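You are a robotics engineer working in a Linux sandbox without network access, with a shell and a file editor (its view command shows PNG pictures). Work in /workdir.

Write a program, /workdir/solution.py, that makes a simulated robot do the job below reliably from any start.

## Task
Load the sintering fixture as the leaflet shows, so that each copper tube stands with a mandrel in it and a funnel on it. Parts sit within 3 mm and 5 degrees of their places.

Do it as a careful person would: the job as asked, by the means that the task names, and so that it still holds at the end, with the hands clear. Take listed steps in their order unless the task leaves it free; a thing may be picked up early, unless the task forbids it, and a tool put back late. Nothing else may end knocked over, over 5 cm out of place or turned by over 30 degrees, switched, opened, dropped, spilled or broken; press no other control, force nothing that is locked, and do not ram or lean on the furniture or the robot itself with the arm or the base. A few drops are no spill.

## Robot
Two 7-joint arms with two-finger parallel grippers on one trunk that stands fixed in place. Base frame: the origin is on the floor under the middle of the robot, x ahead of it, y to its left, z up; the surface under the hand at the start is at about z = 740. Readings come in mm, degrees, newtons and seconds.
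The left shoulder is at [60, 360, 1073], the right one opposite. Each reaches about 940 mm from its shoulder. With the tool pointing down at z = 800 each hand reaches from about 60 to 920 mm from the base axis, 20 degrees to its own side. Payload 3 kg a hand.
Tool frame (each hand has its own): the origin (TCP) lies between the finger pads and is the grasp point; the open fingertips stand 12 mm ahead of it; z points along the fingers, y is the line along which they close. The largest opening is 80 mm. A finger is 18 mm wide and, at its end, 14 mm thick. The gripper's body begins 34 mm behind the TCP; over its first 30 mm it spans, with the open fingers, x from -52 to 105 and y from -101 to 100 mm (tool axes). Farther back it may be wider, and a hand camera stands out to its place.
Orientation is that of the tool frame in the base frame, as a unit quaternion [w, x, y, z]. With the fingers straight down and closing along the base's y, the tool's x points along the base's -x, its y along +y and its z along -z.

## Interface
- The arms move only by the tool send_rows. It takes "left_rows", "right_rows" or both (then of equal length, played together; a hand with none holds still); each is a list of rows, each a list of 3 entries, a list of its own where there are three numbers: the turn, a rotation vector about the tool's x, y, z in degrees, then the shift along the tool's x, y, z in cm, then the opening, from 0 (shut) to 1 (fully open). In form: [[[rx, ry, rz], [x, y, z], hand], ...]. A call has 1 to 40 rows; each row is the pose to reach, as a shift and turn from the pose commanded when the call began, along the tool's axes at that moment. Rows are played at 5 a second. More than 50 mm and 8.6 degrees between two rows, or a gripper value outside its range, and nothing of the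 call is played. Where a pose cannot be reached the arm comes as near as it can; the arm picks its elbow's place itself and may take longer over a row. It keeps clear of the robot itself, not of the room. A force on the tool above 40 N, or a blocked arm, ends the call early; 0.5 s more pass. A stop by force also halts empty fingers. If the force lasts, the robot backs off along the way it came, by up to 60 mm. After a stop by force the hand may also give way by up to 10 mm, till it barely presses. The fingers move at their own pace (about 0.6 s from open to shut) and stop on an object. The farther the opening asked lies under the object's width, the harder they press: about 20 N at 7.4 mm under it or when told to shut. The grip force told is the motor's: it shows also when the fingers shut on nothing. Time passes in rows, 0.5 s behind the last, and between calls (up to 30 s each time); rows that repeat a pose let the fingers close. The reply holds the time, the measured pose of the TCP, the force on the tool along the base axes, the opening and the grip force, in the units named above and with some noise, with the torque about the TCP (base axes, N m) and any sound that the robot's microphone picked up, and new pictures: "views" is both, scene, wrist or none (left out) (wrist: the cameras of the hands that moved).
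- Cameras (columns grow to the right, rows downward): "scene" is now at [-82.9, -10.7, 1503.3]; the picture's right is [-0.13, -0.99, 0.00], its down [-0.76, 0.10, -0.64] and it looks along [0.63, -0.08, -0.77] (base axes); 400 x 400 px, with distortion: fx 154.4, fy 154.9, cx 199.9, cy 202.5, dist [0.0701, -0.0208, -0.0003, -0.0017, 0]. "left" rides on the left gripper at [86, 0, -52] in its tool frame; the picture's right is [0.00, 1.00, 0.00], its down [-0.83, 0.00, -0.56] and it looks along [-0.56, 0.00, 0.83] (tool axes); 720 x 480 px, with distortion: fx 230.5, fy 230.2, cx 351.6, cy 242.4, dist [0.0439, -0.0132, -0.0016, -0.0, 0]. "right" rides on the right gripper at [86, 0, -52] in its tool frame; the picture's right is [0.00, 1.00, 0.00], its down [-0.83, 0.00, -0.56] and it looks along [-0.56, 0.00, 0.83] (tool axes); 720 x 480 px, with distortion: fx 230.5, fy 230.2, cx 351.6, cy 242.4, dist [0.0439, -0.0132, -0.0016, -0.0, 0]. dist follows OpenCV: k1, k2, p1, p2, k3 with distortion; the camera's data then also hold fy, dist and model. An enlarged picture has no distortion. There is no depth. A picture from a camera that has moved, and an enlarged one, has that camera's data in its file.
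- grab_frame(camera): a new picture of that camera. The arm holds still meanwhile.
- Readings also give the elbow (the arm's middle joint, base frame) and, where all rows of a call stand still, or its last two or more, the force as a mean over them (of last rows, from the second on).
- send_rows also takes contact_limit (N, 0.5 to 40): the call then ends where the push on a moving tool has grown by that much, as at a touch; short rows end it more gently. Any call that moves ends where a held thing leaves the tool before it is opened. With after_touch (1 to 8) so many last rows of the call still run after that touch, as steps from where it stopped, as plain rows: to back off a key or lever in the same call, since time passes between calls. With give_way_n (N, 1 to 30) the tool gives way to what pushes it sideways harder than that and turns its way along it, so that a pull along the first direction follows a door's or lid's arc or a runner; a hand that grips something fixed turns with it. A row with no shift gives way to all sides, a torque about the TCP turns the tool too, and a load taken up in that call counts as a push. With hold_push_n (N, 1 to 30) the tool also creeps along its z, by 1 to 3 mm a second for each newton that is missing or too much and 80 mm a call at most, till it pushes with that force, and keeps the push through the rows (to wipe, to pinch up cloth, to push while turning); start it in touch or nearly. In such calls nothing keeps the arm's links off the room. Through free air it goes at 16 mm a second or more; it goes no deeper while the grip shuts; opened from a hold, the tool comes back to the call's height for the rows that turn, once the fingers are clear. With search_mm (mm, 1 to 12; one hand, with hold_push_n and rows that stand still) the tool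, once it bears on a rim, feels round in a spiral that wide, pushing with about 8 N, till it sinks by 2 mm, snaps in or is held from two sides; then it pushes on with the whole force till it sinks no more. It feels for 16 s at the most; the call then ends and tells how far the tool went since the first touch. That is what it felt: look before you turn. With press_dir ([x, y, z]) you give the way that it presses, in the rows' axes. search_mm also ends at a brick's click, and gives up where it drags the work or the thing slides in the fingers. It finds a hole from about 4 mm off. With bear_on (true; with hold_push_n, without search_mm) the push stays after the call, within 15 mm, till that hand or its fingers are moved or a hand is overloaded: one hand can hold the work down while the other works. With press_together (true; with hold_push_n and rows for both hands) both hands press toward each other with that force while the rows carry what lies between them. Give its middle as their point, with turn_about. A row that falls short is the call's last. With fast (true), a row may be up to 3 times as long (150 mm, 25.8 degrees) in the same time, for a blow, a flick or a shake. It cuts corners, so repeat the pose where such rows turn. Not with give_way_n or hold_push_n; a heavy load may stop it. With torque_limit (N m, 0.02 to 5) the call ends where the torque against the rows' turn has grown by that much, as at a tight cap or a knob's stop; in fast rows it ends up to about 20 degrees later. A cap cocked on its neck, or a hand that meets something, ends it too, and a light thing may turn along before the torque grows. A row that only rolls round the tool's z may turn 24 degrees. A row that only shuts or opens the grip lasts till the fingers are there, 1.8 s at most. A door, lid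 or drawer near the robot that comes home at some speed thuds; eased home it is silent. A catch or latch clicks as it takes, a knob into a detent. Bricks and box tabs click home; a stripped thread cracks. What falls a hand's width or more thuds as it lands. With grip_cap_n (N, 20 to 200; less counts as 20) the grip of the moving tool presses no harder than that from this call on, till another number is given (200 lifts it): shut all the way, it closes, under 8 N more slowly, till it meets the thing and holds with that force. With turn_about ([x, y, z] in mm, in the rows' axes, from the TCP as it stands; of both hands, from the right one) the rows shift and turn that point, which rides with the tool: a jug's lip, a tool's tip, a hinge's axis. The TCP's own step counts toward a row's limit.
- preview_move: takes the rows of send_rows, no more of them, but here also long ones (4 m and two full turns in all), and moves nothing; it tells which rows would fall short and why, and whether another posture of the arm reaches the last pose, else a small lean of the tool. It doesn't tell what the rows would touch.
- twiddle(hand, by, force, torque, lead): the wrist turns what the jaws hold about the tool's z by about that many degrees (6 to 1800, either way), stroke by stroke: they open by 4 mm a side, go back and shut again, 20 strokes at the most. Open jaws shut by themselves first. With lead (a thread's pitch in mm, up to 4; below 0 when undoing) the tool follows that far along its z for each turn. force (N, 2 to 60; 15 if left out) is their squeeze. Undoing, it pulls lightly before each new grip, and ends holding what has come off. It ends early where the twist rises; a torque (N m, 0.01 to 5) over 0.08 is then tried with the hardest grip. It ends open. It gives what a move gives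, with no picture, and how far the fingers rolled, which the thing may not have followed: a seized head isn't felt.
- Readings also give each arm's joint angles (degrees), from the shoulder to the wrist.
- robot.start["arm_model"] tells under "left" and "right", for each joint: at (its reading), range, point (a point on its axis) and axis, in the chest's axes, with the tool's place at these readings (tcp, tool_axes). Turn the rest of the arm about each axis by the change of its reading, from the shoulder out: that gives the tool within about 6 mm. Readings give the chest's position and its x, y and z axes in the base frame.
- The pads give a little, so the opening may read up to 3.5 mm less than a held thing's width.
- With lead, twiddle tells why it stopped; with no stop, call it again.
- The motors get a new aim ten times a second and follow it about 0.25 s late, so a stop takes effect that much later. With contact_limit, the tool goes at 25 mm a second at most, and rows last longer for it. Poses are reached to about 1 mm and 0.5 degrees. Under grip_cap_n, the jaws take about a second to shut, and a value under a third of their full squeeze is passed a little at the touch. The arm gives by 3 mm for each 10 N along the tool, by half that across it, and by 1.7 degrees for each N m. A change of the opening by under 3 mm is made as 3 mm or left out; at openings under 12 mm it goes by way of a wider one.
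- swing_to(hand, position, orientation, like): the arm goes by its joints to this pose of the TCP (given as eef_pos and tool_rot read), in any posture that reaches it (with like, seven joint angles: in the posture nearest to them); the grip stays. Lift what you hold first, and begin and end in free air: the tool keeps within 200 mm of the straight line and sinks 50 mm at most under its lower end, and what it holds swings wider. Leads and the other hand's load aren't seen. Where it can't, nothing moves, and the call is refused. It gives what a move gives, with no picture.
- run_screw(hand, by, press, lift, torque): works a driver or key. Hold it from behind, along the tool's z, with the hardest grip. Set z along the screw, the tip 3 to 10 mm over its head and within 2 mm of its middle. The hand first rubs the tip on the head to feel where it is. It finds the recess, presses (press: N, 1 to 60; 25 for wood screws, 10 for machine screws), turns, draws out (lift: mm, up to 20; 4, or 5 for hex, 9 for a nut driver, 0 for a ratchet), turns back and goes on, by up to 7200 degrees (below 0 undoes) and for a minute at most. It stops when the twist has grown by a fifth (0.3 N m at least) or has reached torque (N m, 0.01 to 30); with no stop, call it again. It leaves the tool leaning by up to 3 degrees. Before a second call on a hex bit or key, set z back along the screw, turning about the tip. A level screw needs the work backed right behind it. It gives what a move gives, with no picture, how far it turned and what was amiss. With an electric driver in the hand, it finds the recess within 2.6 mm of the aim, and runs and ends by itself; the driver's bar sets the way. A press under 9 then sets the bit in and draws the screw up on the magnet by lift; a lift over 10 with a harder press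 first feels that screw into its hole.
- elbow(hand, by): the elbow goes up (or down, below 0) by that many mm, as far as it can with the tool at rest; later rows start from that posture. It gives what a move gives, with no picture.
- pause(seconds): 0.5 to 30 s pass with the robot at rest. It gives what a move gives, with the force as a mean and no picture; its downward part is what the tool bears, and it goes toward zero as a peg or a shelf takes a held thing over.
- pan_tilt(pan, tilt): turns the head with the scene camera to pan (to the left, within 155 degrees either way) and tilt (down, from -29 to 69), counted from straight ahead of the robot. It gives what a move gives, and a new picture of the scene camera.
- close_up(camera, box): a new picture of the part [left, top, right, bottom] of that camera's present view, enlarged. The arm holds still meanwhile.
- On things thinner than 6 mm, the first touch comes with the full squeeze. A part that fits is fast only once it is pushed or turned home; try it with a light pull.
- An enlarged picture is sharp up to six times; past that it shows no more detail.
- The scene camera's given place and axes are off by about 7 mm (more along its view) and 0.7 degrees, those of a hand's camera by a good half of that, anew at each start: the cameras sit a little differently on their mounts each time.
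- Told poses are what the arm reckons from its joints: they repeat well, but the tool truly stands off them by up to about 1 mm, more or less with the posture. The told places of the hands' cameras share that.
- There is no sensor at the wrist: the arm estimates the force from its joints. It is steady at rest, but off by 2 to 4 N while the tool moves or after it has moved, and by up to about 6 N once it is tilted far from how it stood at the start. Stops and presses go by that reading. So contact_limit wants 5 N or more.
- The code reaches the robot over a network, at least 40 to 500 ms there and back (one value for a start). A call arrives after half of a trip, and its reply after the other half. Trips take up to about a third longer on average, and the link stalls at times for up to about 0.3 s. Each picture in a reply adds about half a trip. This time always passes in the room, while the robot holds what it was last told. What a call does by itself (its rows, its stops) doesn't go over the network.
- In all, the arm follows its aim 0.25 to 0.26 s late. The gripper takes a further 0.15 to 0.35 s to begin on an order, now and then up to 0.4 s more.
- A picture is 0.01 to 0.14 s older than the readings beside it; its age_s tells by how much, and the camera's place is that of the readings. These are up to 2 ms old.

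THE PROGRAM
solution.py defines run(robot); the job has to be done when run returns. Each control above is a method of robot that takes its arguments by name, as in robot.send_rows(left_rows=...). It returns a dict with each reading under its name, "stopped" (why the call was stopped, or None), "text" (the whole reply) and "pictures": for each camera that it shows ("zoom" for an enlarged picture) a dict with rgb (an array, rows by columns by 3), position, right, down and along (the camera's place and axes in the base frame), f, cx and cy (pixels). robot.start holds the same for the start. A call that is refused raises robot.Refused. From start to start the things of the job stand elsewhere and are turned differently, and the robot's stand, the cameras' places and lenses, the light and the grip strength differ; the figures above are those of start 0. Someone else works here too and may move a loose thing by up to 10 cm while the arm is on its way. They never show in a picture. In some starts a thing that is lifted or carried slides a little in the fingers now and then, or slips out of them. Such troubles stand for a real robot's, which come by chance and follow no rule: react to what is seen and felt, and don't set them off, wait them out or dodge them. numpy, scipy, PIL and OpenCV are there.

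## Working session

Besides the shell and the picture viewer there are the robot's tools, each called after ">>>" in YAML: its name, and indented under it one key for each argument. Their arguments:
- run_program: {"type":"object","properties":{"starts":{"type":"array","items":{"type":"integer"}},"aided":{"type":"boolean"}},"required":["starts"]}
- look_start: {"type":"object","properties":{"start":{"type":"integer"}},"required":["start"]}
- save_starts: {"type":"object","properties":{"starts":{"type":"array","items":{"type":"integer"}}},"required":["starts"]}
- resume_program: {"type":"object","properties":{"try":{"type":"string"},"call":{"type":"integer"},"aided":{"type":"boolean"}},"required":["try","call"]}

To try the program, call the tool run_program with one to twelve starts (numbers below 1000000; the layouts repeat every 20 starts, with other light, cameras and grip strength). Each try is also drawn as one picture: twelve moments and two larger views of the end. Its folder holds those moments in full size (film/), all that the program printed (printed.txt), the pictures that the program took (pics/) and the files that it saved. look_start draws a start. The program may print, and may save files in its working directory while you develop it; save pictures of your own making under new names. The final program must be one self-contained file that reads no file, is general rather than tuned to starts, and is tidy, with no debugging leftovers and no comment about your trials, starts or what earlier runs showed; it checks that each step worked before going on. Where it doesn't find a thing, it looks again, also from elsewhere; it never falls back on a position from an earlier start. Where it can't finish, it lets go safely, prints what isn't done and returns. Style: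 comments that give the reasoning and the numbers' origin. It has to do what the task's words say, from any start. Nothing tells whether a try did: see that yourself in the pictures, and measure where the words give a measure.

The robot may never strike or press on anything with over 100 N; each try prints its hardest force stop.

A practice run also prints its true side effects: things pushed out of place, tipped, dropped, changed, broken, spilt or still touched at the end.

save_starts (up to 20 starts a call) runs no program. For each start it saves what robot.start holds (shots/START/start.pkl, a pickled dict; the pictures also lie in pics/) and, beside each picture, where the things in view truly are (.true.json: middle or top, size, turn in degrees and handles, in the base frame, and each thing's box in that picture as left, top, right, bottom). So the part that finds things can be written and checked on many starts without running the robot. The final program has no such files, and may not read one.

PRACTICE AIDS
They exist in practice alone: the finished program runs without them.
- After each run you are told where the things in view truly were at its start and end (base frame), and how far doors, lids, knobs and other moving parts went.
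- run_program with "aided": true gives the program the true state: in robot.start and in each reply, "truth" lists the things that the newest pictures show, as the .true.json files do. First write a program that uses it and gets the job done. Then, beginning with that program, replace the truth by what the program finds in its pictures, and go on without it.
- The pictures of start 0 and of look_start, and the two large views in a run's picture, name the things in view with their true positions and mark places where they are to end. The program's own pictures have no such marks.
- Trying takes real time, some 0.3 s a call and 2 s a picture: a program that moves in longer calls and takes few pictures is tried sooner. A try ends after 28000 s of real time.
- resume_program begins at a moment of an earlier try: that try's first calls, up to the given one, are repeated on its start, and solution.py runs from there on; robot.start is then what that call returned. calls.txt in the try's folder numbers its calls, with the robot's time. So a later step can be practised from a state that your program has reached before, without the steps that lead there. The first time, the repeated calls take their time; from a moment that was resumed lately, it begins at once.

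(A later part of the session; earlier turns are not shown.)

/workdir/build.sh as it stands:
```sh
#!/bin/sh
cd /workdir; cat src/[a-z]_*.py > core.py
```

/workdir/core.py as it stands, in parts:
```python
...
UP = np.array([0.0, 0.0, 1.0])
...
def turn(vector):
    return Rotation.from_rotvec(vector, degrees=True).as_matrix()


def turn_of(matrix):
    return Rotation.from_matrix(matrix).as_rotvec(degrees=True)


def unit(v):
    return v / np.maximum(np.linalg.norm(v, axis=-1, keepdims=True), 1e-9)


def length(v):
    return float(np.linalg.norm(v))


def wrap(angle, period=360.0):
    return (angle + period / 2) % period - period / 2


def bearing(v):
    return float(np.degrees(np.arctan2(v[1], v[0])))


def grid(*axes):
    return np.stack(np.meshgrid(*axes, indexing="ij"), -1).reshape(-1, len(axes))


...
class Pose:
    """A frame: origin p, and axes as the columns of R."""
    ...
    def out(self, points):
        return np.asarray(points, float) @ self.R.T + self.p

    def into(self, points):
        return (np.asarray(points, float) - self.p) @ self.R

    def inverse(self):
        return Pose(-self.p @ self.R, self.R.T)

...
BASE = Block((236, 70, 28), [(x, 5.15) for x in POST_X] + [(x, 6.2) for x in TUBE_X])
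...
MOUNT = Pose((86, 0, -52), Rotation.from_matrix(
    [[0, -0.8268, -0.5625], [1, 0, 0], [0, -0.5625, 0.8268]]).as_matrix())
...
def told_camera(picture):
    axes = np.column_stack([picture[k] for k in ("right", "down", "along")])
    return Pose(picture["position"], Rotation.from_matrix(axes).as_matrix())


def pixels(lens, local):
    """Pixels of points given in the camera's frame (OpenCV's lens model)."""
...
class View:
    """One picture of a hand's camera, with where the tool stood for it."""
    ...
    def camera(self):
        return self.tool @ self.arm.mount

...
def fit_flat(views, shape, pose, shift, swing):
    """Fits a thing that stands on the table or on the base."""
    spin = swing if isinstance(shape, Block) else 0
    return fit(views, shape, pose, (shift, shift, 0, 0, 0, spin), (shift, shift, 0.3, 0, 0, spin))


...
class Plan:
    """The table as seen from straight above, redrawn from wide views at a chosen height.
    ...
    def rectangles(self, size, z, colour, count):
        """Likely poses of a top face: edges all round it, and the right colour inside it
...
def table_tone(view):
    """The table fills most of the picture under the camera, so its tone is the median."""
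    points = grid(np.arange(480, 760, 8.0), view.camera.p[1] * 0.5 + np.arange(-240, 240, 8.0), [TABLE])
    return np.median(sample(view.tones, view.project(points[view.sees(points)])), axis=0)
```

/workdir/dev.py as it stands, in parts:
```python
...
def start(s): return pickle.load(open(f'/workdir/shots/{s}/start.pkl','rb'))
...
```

```bash
cd /workdir/src && cat > d_arm.py <<'E'

# ------------------------------------------------------------------ the arms

class Stance(Pose):
    """A tool pose with the fingers closing level. At yaw 0 and pitch 0 they point down
    and the camera is on the robot's side; pitch leans the gripper over to the camera's
    side. Yaw isn't wrapped, so that moves turn the wrist the way its range allows."""

    def __init__(self, p, yaw, pitch=0.0):
        super().__init__(p, turn([0, 0, yaw]) @ turn([0, 180 - pitch, 0]))
        self.heading, self.pitch = float(yaw), float(pitch)

    def at(self, p):
        return Stance(p, self.heading, self.pitch)

    def moved(self, shift):
        return self.at(self.p + shift)

    def level(self, z):
        return self.at([*self.p[:2], z])

    def towards(self, other, share):
        return Stance(self.p + share * (other.p - self.p), self.heading + share * (other.heading - self.heading),
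                      self.pitch + share * (other.pitch - self.pitch))


class Arm:
    """One arm with its gripper and camera. Its world is that of its camera's told places,
    which agree with each other best; the TCP's readings lie a mm or two off them."""

    def __init__(self, robot, name):
        self.robot, self.name = robot, name
        self.side = 1 if name == "left" else -1
        self.shoulder = np.array([60.0, 360.0 * self.side, 1073.0])
        self.mount, self.table_tone = MOUNT, np.zeros(3)
        self.lens = robot.start["pictures"][name]
        self.aim = told_camera(self.lens) @ MOUNT.inverse()  # the commanded pose
        self.offset = self.aim.p - robot.start[name + "_eef_pos"]
        self.note(robot.start)
        self.opening = self.gap
        yaw = self.unwrapped(bearing(self.aim.R[:, 1]) - 90, self.aim.p)
        self.stance = Stance(self.aim.p, yaw, np.degrees(np.arctan2(-self.aim.R[2, 0], -self.aim.R[2, 2])))

    def note(self, reply):
        w, *xyz = reply[self.name + "_tool_rot"]
        self.tool = Pose(reply[self.name + "_eef_pos"] + self.offset, Rotation.from_quat([*xyz, w]).as_matrix())
        self.force = np.array(reply[self.name + "_wrist_force"])
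        self.gap = float(reply[self.name + "_finger_gap"])

    def unwrapped(self, yaw, p):
        """The last joint's range (-209 to 119) is lopsided by 45 degrees about the
        direction in which the arm reaches."""
        middle = bearing(p - self.shoulder) - 45 * self.side
        return middle + wrap(yaw - middle)

    def strain(self, stance):
        """Under 0 where the pose is comfortably in reach, over 1 where it isn't reached.
        By the arm model the wrist's centre lies 207 mm up the tool's axis and 88 mm beside
        it, and the stretched arm holds it 719 mm from the shoulder."""
        v = stance.into(self.shoulder) + [0, 0, 207]
        span = np.hypot(v[2], np.hypot(v[0], v[1]) - 88)
        roll = stance.heading - bearing(stance.p - self.shoulder) + 45 * self.side
        bend = np.degrees(np.arcsin(np.clip(unit(stance.p - self.shoulder)[:2] @ -stance.R[:2, 2], -1, 1)))
        return max((span - 660) / 45, (260 - span) / 60, (abs(roll) - 125) / 27, (bend - 30) / 20)

    def play(self, poses, **options):
        rows = [[turn_of(self.aim.R.T @ pose.R).tolist(), (self.aim.into(pose.p) / 10).tolist(), self.opening / 80]
                for pose in poses]
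        reply = self.robot.send_rows(**{self.name + "_rows": rows}, **options)
        self.note(reply)
        return reply["stopped"]

    def go(self, *stances, pace=45.0, touch=None):
        """Moves through the stances on straight lines, `pace` mm a row, and tells whether
        it arrived. With `touch` it goes gently and stops at that force.

        Each call lands with a fresh error of about 0.4 mm and 0.2 degrees, so rows are
        reckoned from the commanded pose; chasing the reading would add two such errors."""
        path, last = [], self.stance.at(self.aim.p)
        askew = turn_of(last.R.T @ self.aim.R)
        for stance in stances:
            angle = np.hypot(stance.heading - last.heading, stance.pitch - last.pitch) + length(askew)
            count = int(np.ceil(max(length(stance.p - last.p) / pace, angle / 8.0, 1e-6)))
            for share in np.arange(1, count + 1) / count:
                step = last.towards(stance, share)
                path.append((step, step @ Pose(R=turn((1 - share) * askew))))
            last, askew = stance, np.zeros(3)
        path.append(path[-1])  # a row at rest, so that a picture taken next is sharp and true
        for first in range(0, len(path), 40):
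            part = path[first:first + 40]
            stopped = self.play([pose for _, pose in part], **({"contact_limit": touch} if touch else {}))
            if stopped:
                # The command now lies on the way, as far along as the tool got.
                way = [(self.stance, self.aim)] + part
                self.stance, near = min(way, key=lambda w: length(w[1].p - self.tool.p) + length(turn_of(w[1].R.T @ self.tool.R)))
                along = unit(part[-1][1].p - self.aim.p) if touch else None
                shift = self.tool.p - near.p
                self.aim = near.moved(shift if along is None else along * (shift @ along))
                self.stance = self.stance.at(self.aim.p)
                return False
            self.stance, self.aim = part[-1]
        error = self.tool.p - self.aim.p
        if length(error) > 4 or length(turn_of(self.aim.R.T @ self.tool.R)) > 2:
            return False
        if not touch:
            self.aim = self.aim.moved(0.15 * error)  # takes out, slowly, what stops have left over
        return True

    def grip(self, opening):
        self.opening = float(np.clip(opening, 0, 80))
        self.play([self.aim] * 2)
        return self.gap

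    def look(self, points=None, most=4.0):
        """A picture: the whole frame, or enlarged (`most` times at most) round the points."""
        if points is None:
            picture = self.robot.grab_frame(camera=self.name)["pictures"][self.name]
        else:
            frame = np.array(self.lens["rgb"].shape[1::-1], float)
            uv = np.clip(pixels(self.lens, (self.tool @ self.mount).into(points)), 0, frame)
            size = frame * min(1, max(1 / most, *(1.15 * np.ptp(uv, axis=0) / frame)))
            corner = np.clip((uv.min(0) + uv.max(0) - size) / 2, 0, frame - size)
            box = [int(v) for v in (*corner, *(corner + size))]
            picture = self.robot.close_up(camera=self.name, box=box)["pictures"]["zoom"]
        view = View(picture, self)
        drift = 0.3 * (view.tool.p - self.tool.p)
        self.offset, self.aim, self.tool = self.offset + drift, self.aim.moved(drift), self.tool.moved(drift)
        return view

E
cd ..; ./build.sh; cat core.py > solution.py; cat >> solution.py <<'E'
import pickle
def run(robot):
    arms=[Arm(robot,h) for h in('left','right')]; log=[]
    def keep(v,tag): log.append((v.arm.name,tag,v.gap,v.lens,v.arm.tool.p-v.arm.offset)); return v
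    wide=[]
    for a in arms:
        print(a.name,a.stance.heading,a.stance.pitch,a.go(a.stance.level(max(1090,a.stance.p[2])),Stance([470,230*a.side-25,1090],0)))
    for a in arms:
        v=keep(a.look(),'wide'); a.table_tone=table_tone(v); wide.append(v)
    c=Plan(wide).rectangles(BASE.size,768,black,6)
    fits=[max((fit_flat([v],BASE,p,12,4) for v in wide),key=lambda f:f.support) for p,s in c]
    base=max(fits,key=lambda f:f.support).pose; print([round(f.support,2) for f in fits],base.p,base.yaw)
    box=base.out(grid([-130,130],[-45,45],[0,30]))
    for a in arms: keep(a.look(box),'cal')
    arms[1].go(Stance([340,-500,1090],0))
    for a in arms:
        d=base.p-a.shoulder; d[2]=0; yaw=bearing(d); c=base.p-unit(d)*max(100,length(d)-640); c[2]=960
        for dy,pitch,dz in((0,20,0),(55*a.side,0,0),(0,-22,0),(-75*a.side,0,0),(-20*a.side,0,70)):
            s=Stance(c+dz*UP,yaw+dy,pitch); ok=a.go(s); print(a.name,round(a.strain(s),2),ok,np.round(a.tool.p-s.p,1))
            keep(a.look(box),'cal')
            if dy: keep(a.look(),'wide')
        a.go(Stance([480,330*a.side-25,1090],0)); keep(a.look(),'wide'); a.grip(0); keep(a.look(a.tool.out(grid([0],[-30,30],[-20,20]))),'fingers'); a.go(Stance([340,500*a.side,1090],0))
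    pickle.dump(log,open('log.pkl','wb'))
E
```

```text
(no output)
```

>>> run_program:
  starts: [1,2,3,6,7,9,10,12,13,14]

```text
start 1: the program crashed; ended at 0 s after 1 calls; force stops 0; side effects: none; picture: runs/008_start1/film.png
truly, at the start (base frame, mm): ceramic post middle [535.0, 264.0, 792.0], turned -100.0 degrees; ceramic post middle [528.0, 221.0, 792.0], turned -100.0 degrees; guide bar middle [550.0, -40.0, 746.0], turned -142.0 degrees; swaged tube middle [746.0, 355.0, 801.0], turned -107.0 degrees; swaged tube middle [733.0, 313.0, 801.0], turned -107.0 degrees; swaged tube middle [721.0, 271.0, 801.0], turned -107.0 degrees; steel mandrel middle [791.0, -180.0, 813.0], turned -89.0 degrees; steel mandrel middle [791.0, -224.0, 813.0], turned -89.0 degrees; steel mandrel middle [792.0, -268.0, 813.0], turned -89.0 degrees; powder funnel middle [512.0, -199.0, 765.0], turned 125.0 degrees; powder funnel middle [773.0, -379.0, 765.0], turned -161.0 degrees; powder funnel middle [582.0, -190.0, 765.0], turned -128.0 degrees; post stand middle [532.0, 243.0, 755.0], turned -100.0 degrees; mandrel stand middle [791.0, -224.0, 755.0], turned -89.0 degrees; tube stand middle [733.0, 313.0, 755.0], turned -107.0 degrees
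truly, at the end (base frame, mm): ceramic post middle [535.0, 264.0, 792.0], turned -100.0 degrees; ceramic post middle [528.0, 221.0, 792.0], turned -100.0 degrees; guide bar middle [550.0, -40.0, 746.0], turned -142.0 degrees; swaged tube middle [746.0, 355.0, 801.0], turned -107.0 degrees; swaged tube middle [733.0, 313.0, 801.0], turned -107.0 degrees; swaged tube middle [721.0, 271.0, 801.0], turned -107.0 degrees; steel mandrel middle [791.0, -180.0, 813.0], turned -89.0 degrees; steel mandrel middle [791.0, -224.0, 813.0], turned -89.0 degrees; steel mandrel middle [792.0, -268.0, 813.0], turned -89.0 degrees; powder funnel middle [512.0, -199.0, 765.0], turned 125.0 degrees; powder funnel middle [773.0, -379.0, 765.0], turned -161.0 degrees; powder funnel middle [582.0, -190.0, 765.0], turned -128.0 degrees; post stand middle [532.0, 243.0, 755.0], turned -100.0 degrees; mandrel stand middle [791.0, -224.0, 755.0], turned -89.0 degrees; tube stand middle [733.0, 313.0, 755.0], turned -107.0 degrees
Traceback (most recent call last):
  File "solution.py", line 677, in run
    print(a.name,a.stance.heading,a.stance.pitch,a.go(a.stance.level(max(1090,a.stance.p[2])),Stance([470,230*a.side-25,1090],0)))
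                                                 ~~~~^^^^^^^^^^^^^^^^^^^^^^^^^^^^^^^^^^^^^^^^^^^^^^^^^^^^^^^^^^^^^^^^^^^^^^^^^^^^
  File "solution.py", line 632, in go
    stopped = self.play([pose for _, pose in part], **({"contact_limit": touch} if touch else {}))
  File "solution.py", line 610, in play
    reply = self.robot.send_rows(**{self.name + "_rows": rows}, **options)
Refused: 1.00125 is not a number from 0 to 1

start 2: the program ran to its end; ended at 50 s after 43 calls; force stops 0; side effects: none; picture: runs/008_start2/film.png
truly, at the start (base frame, mm): ceramic post middle [521.0, 178.0, 792.0], turned -84.0 degrees; ceramic post middle [525.0, 134.0, 792.0], turned -84.0 degrees; guide bar middle [530.0, -261.0, 746.0], turned 94.0 degrees; swaged tube middle [693.0, 117.0, 801.0], turned -78.0 degrees; swaged tube middle [702.0, 74.0, 801.0], turned -78.0 degrees; swaged tube middle [711.0, 32.0, 801.0], turned -78.0 degrees; steel mandrel middle [638.0, -401.0, 813.0], turned -93.0 degrees; steel mandrel middle [636.0, -444.0, 813.0], turned -93.0 degrees; steel mandrel middle [634.0, -488.0, 813.0], turned -93.0 degrees; powder funnel middle [466.0, 18.0, 765.0], turned -68.0 degrees; powder funnel middle [718.0, -442.0, 765.0], turned 136.0 degrees; powder funnel middle [436.0, -288.0, 765.0], turned -34.0 degrees; tube stand middle [702.0, 75.0, 755.0], turned -78.0 degrees; post stand middle [523.0, 156.0, 755.0], turned -84.0 degrees; graphite carton middle [985.0, 350.0, 795.0], turned -93.0 degrees; mandrel stand middle [636.0, -444.0, 755.0], turned -93.0 degrees
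truly, at the end (base frame, mm): ceramic post middle [521.0, 178.0, 792.0], turned -84.0 degrees; ceramic post middle [525.0, 134.0, 792.0], turned -84.0 degrees; guide bar middle [530.0, -261.0, 746.0], turned 94.0 degrees; swaged tube middle [693.0, 117.0, 801.0], turned -78.0 degrees; swaged tube middle [702.0, 74.0, 801.0], turned -78.0 degrees; swaged tube middle [711.0, 32.0, 801.0], turned -78.0 degrees; steel mandrel middle [638.0, -401.0, 813.0], turned -93.0 degrees; steel mandrel middle [636.0, -444.0, 813.0], turned -93.0 degrees; steel mandrel middle [634.0, -488.0, 813.0], turned -93.0 degrees; powder funnel middle [466.0, 18.0, 765.0], turned -68.0 degrees; powder funnel middle [718.0, -442.0, 765.0], turned 136.0 degrees; powder funnel middle [436.0, -288.0, 765.0], turned -34.0 degrees
left -0.0647656015553082 0.020604170307263227 True
right -0.05268773450580255 0.020607402504326452 True
[0.78, 0.6, 0.56, 0.41, 0.37, 0.48] [ 661.00235055 -149.39634205  739.97000082] 89.94876776281701
left -2.48 True [-0.4 -0.3 -0.1]
left -0.93 True [ 0.3 -0.7  0.3]
left -0.32 True [0.2 0.  0.2]
left -1.5 True [ 0.1  0.3 -0.3]
left -1.5 True [-0.2  0.1  0.3]
right -2.11 True [-0.  -0.6  0.7]
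right -0.93 True [ 0.4 -0.5  0.4]
right -0.42 True [-0.   0.5  0.3]
right -1.5 True [ 0.6 -0.1  0.1]
right -1.5 True [0.5 0.  0.5]

start 3: the program ran to its end; ended at 51 s after 43 calls; force stops 0; side effects: none; picture: runs/008_start3/film.png
truly, at the start (base frame, mm): ceramic post middle [505.0, 152.0, 792.0], turned -99.0 degrees; ceramic post middle [498.0, 109.0, 792.0], turned -99.0 degrees; guide bar middle [757.0, 1.0, 746.0], turned 90.0 degrees; swaged tube middle [722.0, 271.0, 801.0], turned -120.0 degrees; swaged tube middle [700.0, 233.0, 801.0], turned -120.0 degrees; swaged tube middle [678.0, 195.0, 801.0], turned -120.0 degrees; steel mandrel middle [568.0, -207.0, 813.0], turned -97.0 degrees; steel mandrel middle [563.0, -251.0, 813.0], turned -97.0 degrees; steel mandrel middle [558.0, -295.0, 813.0], turned -97.0 degrees; powder funnel middle [608.0, 53.0, 765.0], turned 38.0 degrees; powder funnel middle [560.0, -49.0, 765.0], turned -138.0 degrees; powder funnel middle [618.0, -404.0, 765.0], turned -4.0 degrees; post stand middle [502.0, 131.0, 755.0], turned -99.0 degrees; tube stand middle [700.0, 233.0, 755.0], turned -120.0 degrees; mandrel stand middle [563.0, -251.0, 755.0], turned -97.0 degrees
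truly, at the end (base frame, mm): ceramic post middle [505.0, 152.0, 792.0], turned -99.0 degrees; ceramic post middle [498.0, 109.0, 792.0], turned -99.0 degrees; guide bar middle [757.0, 1.0, 746.0], turned 90.0 degrees; swaged tube middle [722.0, 271.0, 801.0], turned -120.0 degrees; swaged tube middle [700.0, 233.0, 801.0], turned -120.0 degrees; swaged tube middle [678.0, 195.0, 801.0], turned -120.0 degrees; steel mandrel middle [568.0, -207.0, 813.0], turned -97.0 degrees; steel mandrel middle [563.0, -251.0, 813.0], turned -97.0 degrees; steel mandrel middle [558.0, -295.0, 813.0], turned -97.0 degrees; powder funnel middle [608.0, 53.0, 765.0], turned 38.0 degrees; powder funnel middle [560.0, -49.0, 765.0], turned -138.0 degrees; powder funnel middle [618.0, -404.0, 765.0], turned -4.0 degrees
left -0.005232640071398009 0.02857827805172083 True
right -0.1279167096023741 0.028519372093789415 True
[0.74, 0.48, 0.35, 0.35, 0.35, 0.36] [667.68180867 -53.39031719 739.99358651] 90.50744219158906
left -2.48 True [-0.1  0.2 -0.4]
left -0.93 True [ 0.3  0.  -0.2]
left -0.42 True [ 0.1  0.4 -0.2]
left -1.5 True [-0.2  0.1  0.2]
left -1.5 True [-0.1  0.2  0.1]
right -2.48 True [-0.8  0.2  0.4]
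right -0.93 True [-0.1  0.  -0.1]
right -0.42 True [ 0.2 -0.1  0.2]
right -1.5 True [-0.1 -0.4  0.5]
right -1.5 True [ 0.5 -0.1  0.2]

start 6: the program ran to its end; ended at 66 s after 43 calls; force stops 0; side effects: none; picture: runs/008_start6/film.png
truly, at the start (base frame, mm): ceramic post middle [463.0, 169.0, 792.0], turned -86.0 degrees; ceramic post middle [466.0, 125.0, 792.0], turned -86.0 degrees; guide bar middle [498.0, -24.0, 746.0], turned 36.0 degrees; swaged tube middle [728.0, 242.0, 801.0], turned -86.0 degrees; swaged tube middle [731.0, 198.0, 801.0], turned -86.0 degrees; swaged tube middle [734.0, 155.0, 801.0], turned -86.0 degrees; steel mandrel middle [703.0, -318.0, 813.0], turned -64.0 degrees; steel mandrel middle [722.0, -357.0, 813.0], turned -64.0 degrees; steel mandrel middle [742.0, -397.0, 813.0], turned -64.0 degrees; powder funnel middle [738.0, 40.0, 765.0], turned 111.0 degrees; powder funnel middle [507.0, -149.0, 765.0], turned -18.0 degrees; powder funnel middle [627.0, -315.0, 765.0], turned -177.0 degrees; post stand middle [465.0, 147.0, 755.0], turned -86.0 degrees; tube stand middle [731.0, 198.0, 755.0], turned -86.0 degrees; mandrel stand middle [722.0, -357.0, 755.0], turned -64.0 degrees; sintering leaflet middle [925.0, 52.0, 873.0], turned -77.0 degrees
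truly, at the end (base frame, mm): ceramic post middle [463.0, 169.0, 792.0], turned -86.0 degrees; ceramic post middle [466.0, 125.0, 792.0], turned -86.0 degrees; guide bar middle [498.0, -24.0, 746.0], turned 36.0 degrees; swaged tube middle [728.0, 242.0, 801.0], turned -86.0 degrees; swaged tube middle [731.0, 198.0, 801.0], turned -86.0 degrees; swaged tube middle [734.0, 155.0, 801.0], turned -86.0 degrees; steel mandrel middle [703.0, -318.0, 813.0], turned -64.0 degrees; steel mandrel middle [722.0, -357.0, 813.0], turned -64.0 degrees; steel mandrel middle [742.0, -397.0, 813.0], turned -64.0 degrees; powder funnel middle [738.0, 40.0, 765.0], turned 111.0 degrees; powder funnel middle [507.0, -149.0, 765.0], turned -18.0 degrees; powder funnel middle [627.0, -315.0, 765.0], turned -177.0 degrees
left -0.15683969683612986 0.04386092085831276 True
right -0.11134281826569747 -0.049202535312698414 True
[0.42, 0.39, 0.43, 0.4, 0.79, 0.37] [655.98890232 -48.14451998 740.07449449] 90.4508494499599
left -2.48 True [ 0.4 -0.1 -0.4]
left -0.93 True [ 0.2  0.2 -0.7]
left -0.42 True [ 0.4 -0.1  0.3]
left -1.5 True [-0.   0.3 -0. ]
left -1.5 True [ 0.3 -0.5 -0.3]
right -2.48 True [-0.1  0.4  0.2]
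right -0.93 True [-0.2 -0.1  0.3]
right -0.42 True [-0.1 -0.1  0.6]
right -1.5 True [-0.2  0.   0.2]
right -1.5 True [-0.4  0.6  0.1]

start 7: the program ran to its end; ended at 69 s after 43 calls; force stops 0; side effects: none; picture: runs/008_start7/film.png
truly, at the start (base frame, mm): ceramic post middle [579.0, 334.0, 792.0], turned -74.0 degrees; ceramic post middle [591.0, 292.0, 792.0], turned -74.0 degrees; guide bar middle [576.0, 43.0, 746.0], turned -124.0 degrees; swaged tube middle [711.0, 355.0, 801.0], turned -78.0 degrees; swaged tube middle [720.0, 312.0, 801.0], turned -78.0 degrees; swaged tube middle [729.0, 269.0, 801.0], turned -78.0 degrees; steel mandrel middle [681.0, -141.0, 813.0], turned -78.0 degrees; steel mandrel middle [690.0, -184.0, 813.0], turned -78.0 degrees; steel mandrel middle [699.0, -227.0, 813.0], turned -78.0 degrees; powder funnel middle [495.0, -167.0, 765.0], turned -157.0 degrees; powder funnel middle [702.0, -397.0, 765.0], turned 129.0 degrees; powder funnel middle [836.0, -250.0, 765.0], turned 55.0 degrees; mandrel stand middle [690.0, -184.0, 755.0], turned -78.0 degrees
truly, at the end (base frame, mm): ceramic post middle [579.0, 334.0, 792.0], turned -74.0 degrees; ceramic post middle [591.0, 292.0, 792.0], turned -74.0 degrees; guide bar middle [576.0, 43.0, 746.0], turned -124.0 degrees; swaged tube middle [711.0, 355.0, 801.0], turned -78.0 degrees; swaged tube middle [720.0, 312.0, 801.0], turned -78.0 degrees; swaged tube middle [729.0, 269.0, 801.0], turned -78.0 degrees; steel mandrel middle [681.0, -141.0, 813.0], turned -78.0 degrees; steel mandrel middle [690.0, -184.0, 813.0], turned -78.0 degrees; steel mandrel middle [699.0, -227.0, 813.0], turned -78.0 degrees; powder funnel middle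 [495.0, -167.0, 765.0], turned -157.0 degrees; powder funnel middle [702.0, -397.0, 765.0], turned 129.0 degrees; powder funnel middle [836.0, -250.0, 765.0], turned 55.0 degrees
left -0.04147114460339907 -0.04135742736731058 True
right -0.034045477665479495 -0.04608251519545394 True
[0.81, 0.65, 0.37, 0.61, 0.49, 0.35] [706.15576291  48.8285338  739.9749925 ] 90.28134637667127
left -2.48 True [0.5 0.8 0. ]
left -0.93 True [ 0.1  0.3 -0.3]
left -0.42 True [0.5 0.5 0.3]
left -1.5 True [0.1 0.2 0.5]
left -1.5 True [0.7 0.2 0. ]
right -2.48 True [-0.6  0.5  0.4]
right -0.93 True [ 0.2 -0.6 -0. ]
right -0.32 True [-0.  -0.1  0.4]
right -1.5 True [0.2 0.1 0.7]
right -1.5 True [ 0.  -0.6 -0.3]

start 9: the program ran to its end; ended at 53 s after 43 calls; force stops 0; side effects: none; picture: runs/008_start9/film.png
truly, at the start (base frame, mm): ceramic post middle [578.0, 262.0, 792.0], turned -98.0 degrees; ceramic post middle [572.0, 218.0, 792.0], turned -98.0 degrees; guide bar middle [595.0, 44.0, 746.0], turned -78.0 degrees; swaged tube middle [732.0, 186.0, 801.0], turned -64.0 degrees; swaged tube middle [751.0, 147.0, 801.0], turned -64.0 degrees; swaged tube middle [771.0, 107.0, 801.0], turned -64.0 degrees; steel mandrel middle [617.0, -175.0, 813.0], turned -74.0 degrees; steel mandrel middle [629.0, -218.0, 813.0], turned -74.0 degrees; steel mandrel middle [642.0, -260.0, 813.0], turned -74.0 degrees; powder funnel middle [768.0, -6.0, 765.0], turned 129.0 degrees; powder funnel middle [717.0, -236.0, 765.0], turned -151.0 degrees; powder funnel middle [522.0, -352.0, 765.0], turned 157.0 degrees; post stand middle [575.0, 240.0, 755.0], turned -98.0 degrees; mandrel stand middle [629.0, -218.0, 755.0], turned -74.0 degrees; tube stand middle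 [751.0, 147.0, 755.0], turned -64.0 degrees
truly, at the end (base frame, mm): ceramic post middle [578.0, 262.0, 792.0], turned -98.0 degrees; ceramic post middle [572.0, 218.0, 792.0], turned -98.0 degrees; guide bar middle [595.0, 44.0, 746.0], turned -78.0 degrees; swaged tube middle [732.0, 186.0, 801.0], turned -64.0 degrees; swaged tube middle [751.0, 147.0, 801.0], turned -64.0 degrees; swaged tube middle [771.0, 107.0, 801.0], turned -64.0 degrees; steel mandrel middle [617.0, -175.0, 813.0], turned -74.0 degrees; steel mandrel middle [629.0, -218.0, 813.0], turned -74.0 degrees; steel mandrel middle [642.0, -260.0, 813.0], turned -74.0 degrees; powder funnel middle [768.0, -6.0, 765.0], turned 129.0 degrees; powder funnel middle [717.0, -236.0, 765.0], turned -151.0 degrees; powder funnel middle [522.0, -352.0, 765.0], turned 157.0 degrees
left 0.08998725339169056 0.003124374598829829 True
right 0.014782661794846774 -0.09063422286053696 True
[0.71, 0.55, 0.44, 0.34, 0.39, 0.34] [709.00644925 -54.82288058 740.03478031] 89.94221710899028
left -2.48 True [-0.4  0.3 -0.2]
left -0.93 True [-0.7  0.2  0.3]
left -0.32 True [0.1 0.6 0.2]
left -1.5 True [ 0.3 -0.   0.2]
left -1.5 True [0.  0.3 0.4]
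right -2.48 True [-0.1  0.7  0. ]
right -0.93 True [ 0.9 -0.   0.3]
right -0.42 True [ 0.5  0.4 -0.1]
right -1.5 True [ 0.3 -0.3 -0.1]
right -1.5 True [-0.3  0.1  0.2]

start 10: the program ran to its end; ended at 49 s after 43 calls; force stops 0; side effects: none; picture: runs/008_start10/film.png
truly, at the start (base frame, mm): ceramic post middle [443.0, 333.0, 792.0], turned -79.0 degrees; ceramic post middle [452.0, 290.0, 792.0], turned -79.0 degrees; guide bar middle [500.0, -207.0, 746.0], turned -103.0 degrees; swaged tube middle [557.0, 334.0, 801.0], turned -106.0 degrees; swaged tube middle [545.0, 292.0, 801.0], turned -106.0 degrees; swaged tube middle [533.0, 250.0, 801.0], turned -106.0 degrees; steel mandrel middle [603.0, -175.0, 813.0], turned -64.0 degrees; steel mandrel middle [623.0, -215.0, 813.0], turned -64.0 degrees; steel mandrel middle [642.0, -254.0, 813.0], turned -64.0 degrees; powder funnel middle [462.0, -45.0, 765.0], turned 176.0 degrees; powder funnel middle [404.0, -335.0, 765.0], turned 2.0 degrees; powder funnel middle [347.0, -69.0, 765.0], turned -171.0 degrees; post stand middle [447.0, 311.0, 755.0], turned -79.0 degrees; tube stand middle [545.0, 292.0, 755.0], turned -106.0 degrees; mandrel stand middle [623.0, -215.0, 755.0], turned -64.0 degrees; sintering leaflet middle [798.0, 132.0, 873.0], turned -109.0 degrees
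truly, at the end (base frame, mm): ceramic post middle [443.0, 333.0, 792.0], turned -79.0 degrees; ceramic post middle [452.0, 290.0, 792.0], turned -79.0 degrees; guide bar middle [500.0, -207.0, 746.0], turned -103.0 degrees; swaged tube middle [557.0, 334.0, 801.0], turned -106.0 degrees; swaged tube middle [545.0, 292.0, 801.0], turned -106.0 degrees; swaged tube middle [533.0, 250.0, 801.0], turned -106.0 degrees; steel mandrel middle [603.0, -175.0, 813.0], turned -64.0 degrees; steel mandrel middle [623.0, -215.0, 813.0], turned -64.0 degrees; steel mandrel middle [642.0, -254.0, 813.0], turned -64.0 degrees; powder funnel middle [462.0, -45.0, 765.0], turned 176.0 degrees; powder funnel middle [404.0, -335.0, 765.0], turned 2.0 degrees; powder funnel middle [347.0, -69.0, 765.0], turned -171.0 degrees; post stand middle [447.0, 311.0, 755.0], turned -79.0 degrees; tube stand middle [545.0, 292.0, 755.0], turned -106.0 degrees
left -0.023500492843552934 0.015886398459372876 True
right -0.07028583915378306 -0.022286898469969157 True
[0.82, 0.6, 0.43, 0.62, 0.53, 0.49] [560.9914239   45.45405699 739.92714401] 89.99979625027005
left -1.37 True [ 0.1  0.7 -0.4]
left -0.93 True [-0.3 -0.1  0.5]
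left -0.43 True [ 0.1 -0.1  0.2]
left -1.5 True [ 0.2  0.3 -0.3]
left -1.5 True [-0.3  0.3 -0.6]
right -2.24 True [-0.3  0.2 -0.5]
right -0.93 True [0.  0.2 0.4]
right -0.42 True [ 0.1 -0.1  0.2]
right -1.5 True [0.  0.1 0. ]
right -1.5 True [-0.2  0.2  0.2]

start 12: the program ran to its end; ended at 57 s after 43 calls; force stops 0; side effects: none; picture: runs/008_start12/film.png
truly, at the start (base frame, mm): ceramic post middle [541.0, 282.0, 792.0], turned -54.0 degrees; ceramic post middle [567.0, 247.0, 792.0], turned -54.0 degrees; guide bar middle [549.0, -220.0, 746.0], turned 89.0 degrees; swaged tube middle [756.0, 304.0, 801.0], turned -87.0 degrees; swaged tube middle [758.0, 260.0, 801.0], turned -87.0 degrees; swaged tube middle [760.0, 216.0, 801.0], turned -87.0 degrees; steel mandrel middle [647.0, -181.0, 813.0], turned -87.0 degrees; steel mandrel middle [649.0, -224.0, 813.0], turned -87.0 degrees; steel mandrel middle [651.0, -268.0, 813.0], turned -87.0 degrees; powder funnel middle [728.0, -317.0, 765.0], turned 48.0 degrees; powder funnel middle [844.0, -335.0, 765.0], turned 80.0 degrees; powder funnel middle [635.0, -349.0, 765.0], turned -120.0 degrees; post stand middle [554.0, 264.0, 755.0], turned -54.0 degrees; mandrel stand middle [649.0, -224.0, 755.0], turned -87.0 degrees; tube stand middle [758.0, 260.0, 755.0], turned -87.0 degrees; sintering leaflet middle [926.0, -12.0, 873.0], turned -91.0 degrees
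truly, at the end (base frame, mm): ceramic post middle [541.0, 282.0, 792.0], turned -54.0 degrees; ceramic post middle [567.0, 247.0, 792.0], turned -54.0 degrees; guide bar middle [549.0, -220.0, 746.0], turned 89.0 degrees; swaged tube middle [756.0, 304.0, 801.0], turned -87.0 degrees; swaged tube middle [758.0, 260.0, 801.0], turned -87.0 degrees; swaged tube middle [760.0, 216.0, 801.0], turned -87.0 degrees; steel mandrel middle [647.0, -181.0, 813.0], turned -87.0 degrees; steel mandrel middle [649.0, -224.0, 813.0], turned -87.0 degrees; steel mandrel middle [651.0, -268.0, 813.0], turned -87.0 degrees; powder funnel middle [728.0, -317.0, 765.0], turned 48.0 degrees; powder funnel middle [844.0, -335.0, 765.0], turned 80.0 degrees; powder funnel middle [635.0, -349.0, 765.0], turned -120.0 degrees
left 0.057788823078489315 0.041327696734253794 True
right -0.09517671988285059 0.061866026777775356 True
[0.67, 0.44, 0.57, 0.58, 0.35, 0.41] [713.10674357   8.93609917 739.99067625] 89.20544414252288
left -2.48 True [-0.6  0.4 -0.4]
left -0.93 True [-0.2 -0.1 -0.1]
left -0.32 True [ 0.1 -0.4  0.1]
left -1.5 True [-0.3 -0.1  0. ]
left -1.5 True [-0.1 -0.1  0.3]
right -2.48 True [-0.  -0.5  0.6]
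right -0.93 True [ 0.1 -0.4 -0.7]
right -0.32 True [ 0.7 -0.6 -0.8]
right -1.5 True [ 0.1 -0.2  0.2]
right -1.5 True [-0.4 -0.2  0.3]

start 13: the program ran to its end; ended at 63 s after 43 calls; force stops 0; side effects: none; picture: runs/008_start13/film.png
truly, at the start (base frame, mm): ceramic post middle [558.0, 246.0, 792.0], turned -113.0 degrees; ceramic post middle [541.0, 205.0, 792.0], turned -113.0 degrees; guide bar middle [571.0, 13.0, 746.0], turned -146.0 degrees; swaged tube middle [731.0, 222.0, 801.0], turned -74.0 degrees; swaged tube middle [743.0, 180.0, 801.0], turned -74.0 degrees; swaged tube middle [755.0, 138.0, 801.0], turned -74.0 degrees; steel mandrel middle [735.0, -299.0, 813.0], turned -108.0 degrees; steel mandrel middle [722.0, -341.0, 813.0], turned -108.0 degrees; steel mandrel middle [708.0, -383.0, 813.0], turned -108.0 degrees; powder funnel middle [763.0, -41.0, 765.0], turned -88.0 degrees; powder funnel middle [599.0, -140.0, 765.0], turned -83.0 degrees; powder funnel middle [508.0, -406.0, 765.0], turned -91.0 degrees; post stand middle [549.0, 226.0, 755.0], turned -113.0 degrees; tube stand middle [743.0, 180.0, 755.0], turned -74.0 degrees; mandrel stand middle [722.0, -341.0, 755.0], turned -108.0 degrees
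truly, at the end (base frame, mm): ceramic post middle [558.0, 246.0, 792.0], turned -113.0 degrees; ceramic post middle [541.0, 205.0, 792.0], turned -113.0 degrees; guide bar middle [571.0, 13.0, 746.0], turned -146.0 degrees; swaged tube middle [731.0, 222.0, 801.0], turned -74.0 degrees; swaged tube middle [743.0, 180.0, 801.0], turned -74.0 degrees; swaged tube middle [755.0, 138.0, 801.0], turned -74.0 degrees; steel mandrel middle [735.0, -299.0, 813.0], turned -108.0 degrees; steel mandrel middle [722.0, -341.0, 813.0], turned -108.0 degrees; steel mandrel middle [708.0, -383.0, 813.0], turned -108.0 degrees; powder funnel middle [763.0, -41.0, 765.0], turned -88.0 degrees; powder funnel middle [599.0, -140.0, 765.0], turned -83.0 degrees; powder funnel middle [508.0, -406.0, 765.0], turned -91.0 degrees
left -0.03878968874808919 -0.04131743310578965 True
right -0.06259353831286774 -0.007988412372938928 True
[0.38, 0.8, 0.39, 0.36, 0.4, 0.4] [711.24987442 -55.76452216 739.99518566] 89.67002219733
left -2.48 True [ 0.2 -0.1 -0.4]
left -0.93 True [ 0.3  0.3 -0.2]
left -0.32 True [-0.4  0.1  0.2]
left -1.5 True [0.4 0.9 0.5]
left -1.5 True [ 0.3 -0.1  0.4]
right -2.48 True [-0.   0.6 -0.1]
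right -0.93 True [-0.1  0.6 -0.1]
right -0.42 True [0.3 0.4 0.7]
right -1.5 True [0.5 0.4 0.4]
right -1.5 True [-0.4 -0.3 -0.1]

start 14: the program ran to its end; ended at 52 s after 43 calls; force stops 0; side effects: none; picture: runs/008_start14/film.png
truly, at the start (base frame, mm): ceramic post middle [484.0, 186.0, 792.0], turned -124.0 degrees; ceramic post middle [459.0, 149.0, 792.0], turned -124.0 degrees; guide bar middle [469.0, -48.0, 746.0], turned 130.0 degrees; swaged tube middle [600.0, 225.0, 801.0], turned -81.0 degrees; swaged tube middle [607.0, 182.0, 801.0], turned -81.0 degrees; swaged tube middle [613.0, 138.0, 801.0], turned -81.0 degrees; steel mandrel middle [693.0, -148.0, 813.0], turned -102.0 degrees; steel mandrel middle [684.0, -191.0, 813.0], turned -102.0 degrees; steel mandrel middle [675.0, -234.0, 813.0], turned -102.0 degrees; powder funnel middle [584.0, -336.0, 765.0], turned -97.0 degrees; powder funnel middle [491.0, -376.0, 765.0], turned 13.0 degrees; powder funnel middle [498.0, -445.0, 765.0], turned -64.0 degrees; post stand middle [471.0, 168.0, 755.0], turned -124.0 degrees; tube stand middle [607.0, 182.0, 755.0], turned -81.0 degrees; mandrel stand middle [684.0, -191.0, 755.0], turned -102.0 degrees; sintering leaflet middle [857.0, -99.0, 873.0], turned -94.0 degrees
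truly, at the end (base frame, mm): ceramic post middle [484.0, 186.0, 792.0], turned -124.0 degrees; ceramic post middle [459.0, 149.0, 792.0], turned -124.0 degrees; guide bar middle [469.0, -48.0, 746.0], turned 130.0 degrees; swaged tube middle [600.0, 225.0, 801.0], turned -81.0 degrees; swaged tube middle [607.0, 182.0, 801.0], turned -81.0 degrees; swaged tube middle [613.0, 138.0, 801.0], turned -81.0 degrees; steel mandrel middle [693.0, -148.0, 813.0], turned -102.0 degrees; steel mandrel middle [684.0, -191.0, 813.0], turned -102.0 degrees; steel mandrel middle [675.0, -234.0, 813.0], turned -102.0 degrees; powder funnel middle [584.0, -336.0, 765.0], turned -97.0 degrees; powder funnel middle [491.0, -376.0, 765.0], turned 13.0 degrees; powder funnel middle [498.0, -445.0, 765.0], turned -64.0 degrees
left -0.15558441392851563 0.09537264336887352 True
right -0.08131247878941394 0.061916634665923766 True
[0.7, 0.34, 0.53, 0.37, 0.29, 0.54] [612.37719204 -48.24673012 739.85735904] 90.07018610539016
left -2.48 True [ 0.  -0.2 -0.3]
left -0.93 True [ 0.   0.1 -0.1]
left -0.42 True [ 0.4 -0.2  0.1]
left -1.5 True [0.1 0.8 0.2]
left -1.5 True [-0.3 -0.2  0.2]
right -2.07 True [-0.7 -0.2 -0.2]
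right -0.93 True [-0.3  0.2  0.1]
right -0.43 True [-0.1  0.2 -0.3]
right -1.5 True [-0.4  0.1  0.3]
right -1.5 True [-0.3 -0.4  0.3]
```

```bash
cd /workdir; ls runs
```

```text
002_start0
003_start0
004_start0
005_start0
006_start0
007_start0
008_start1
008_start10
008_start12
008_start13
008_start14
008_start2
008_start3
008_start6
008_start7
008_start9
```

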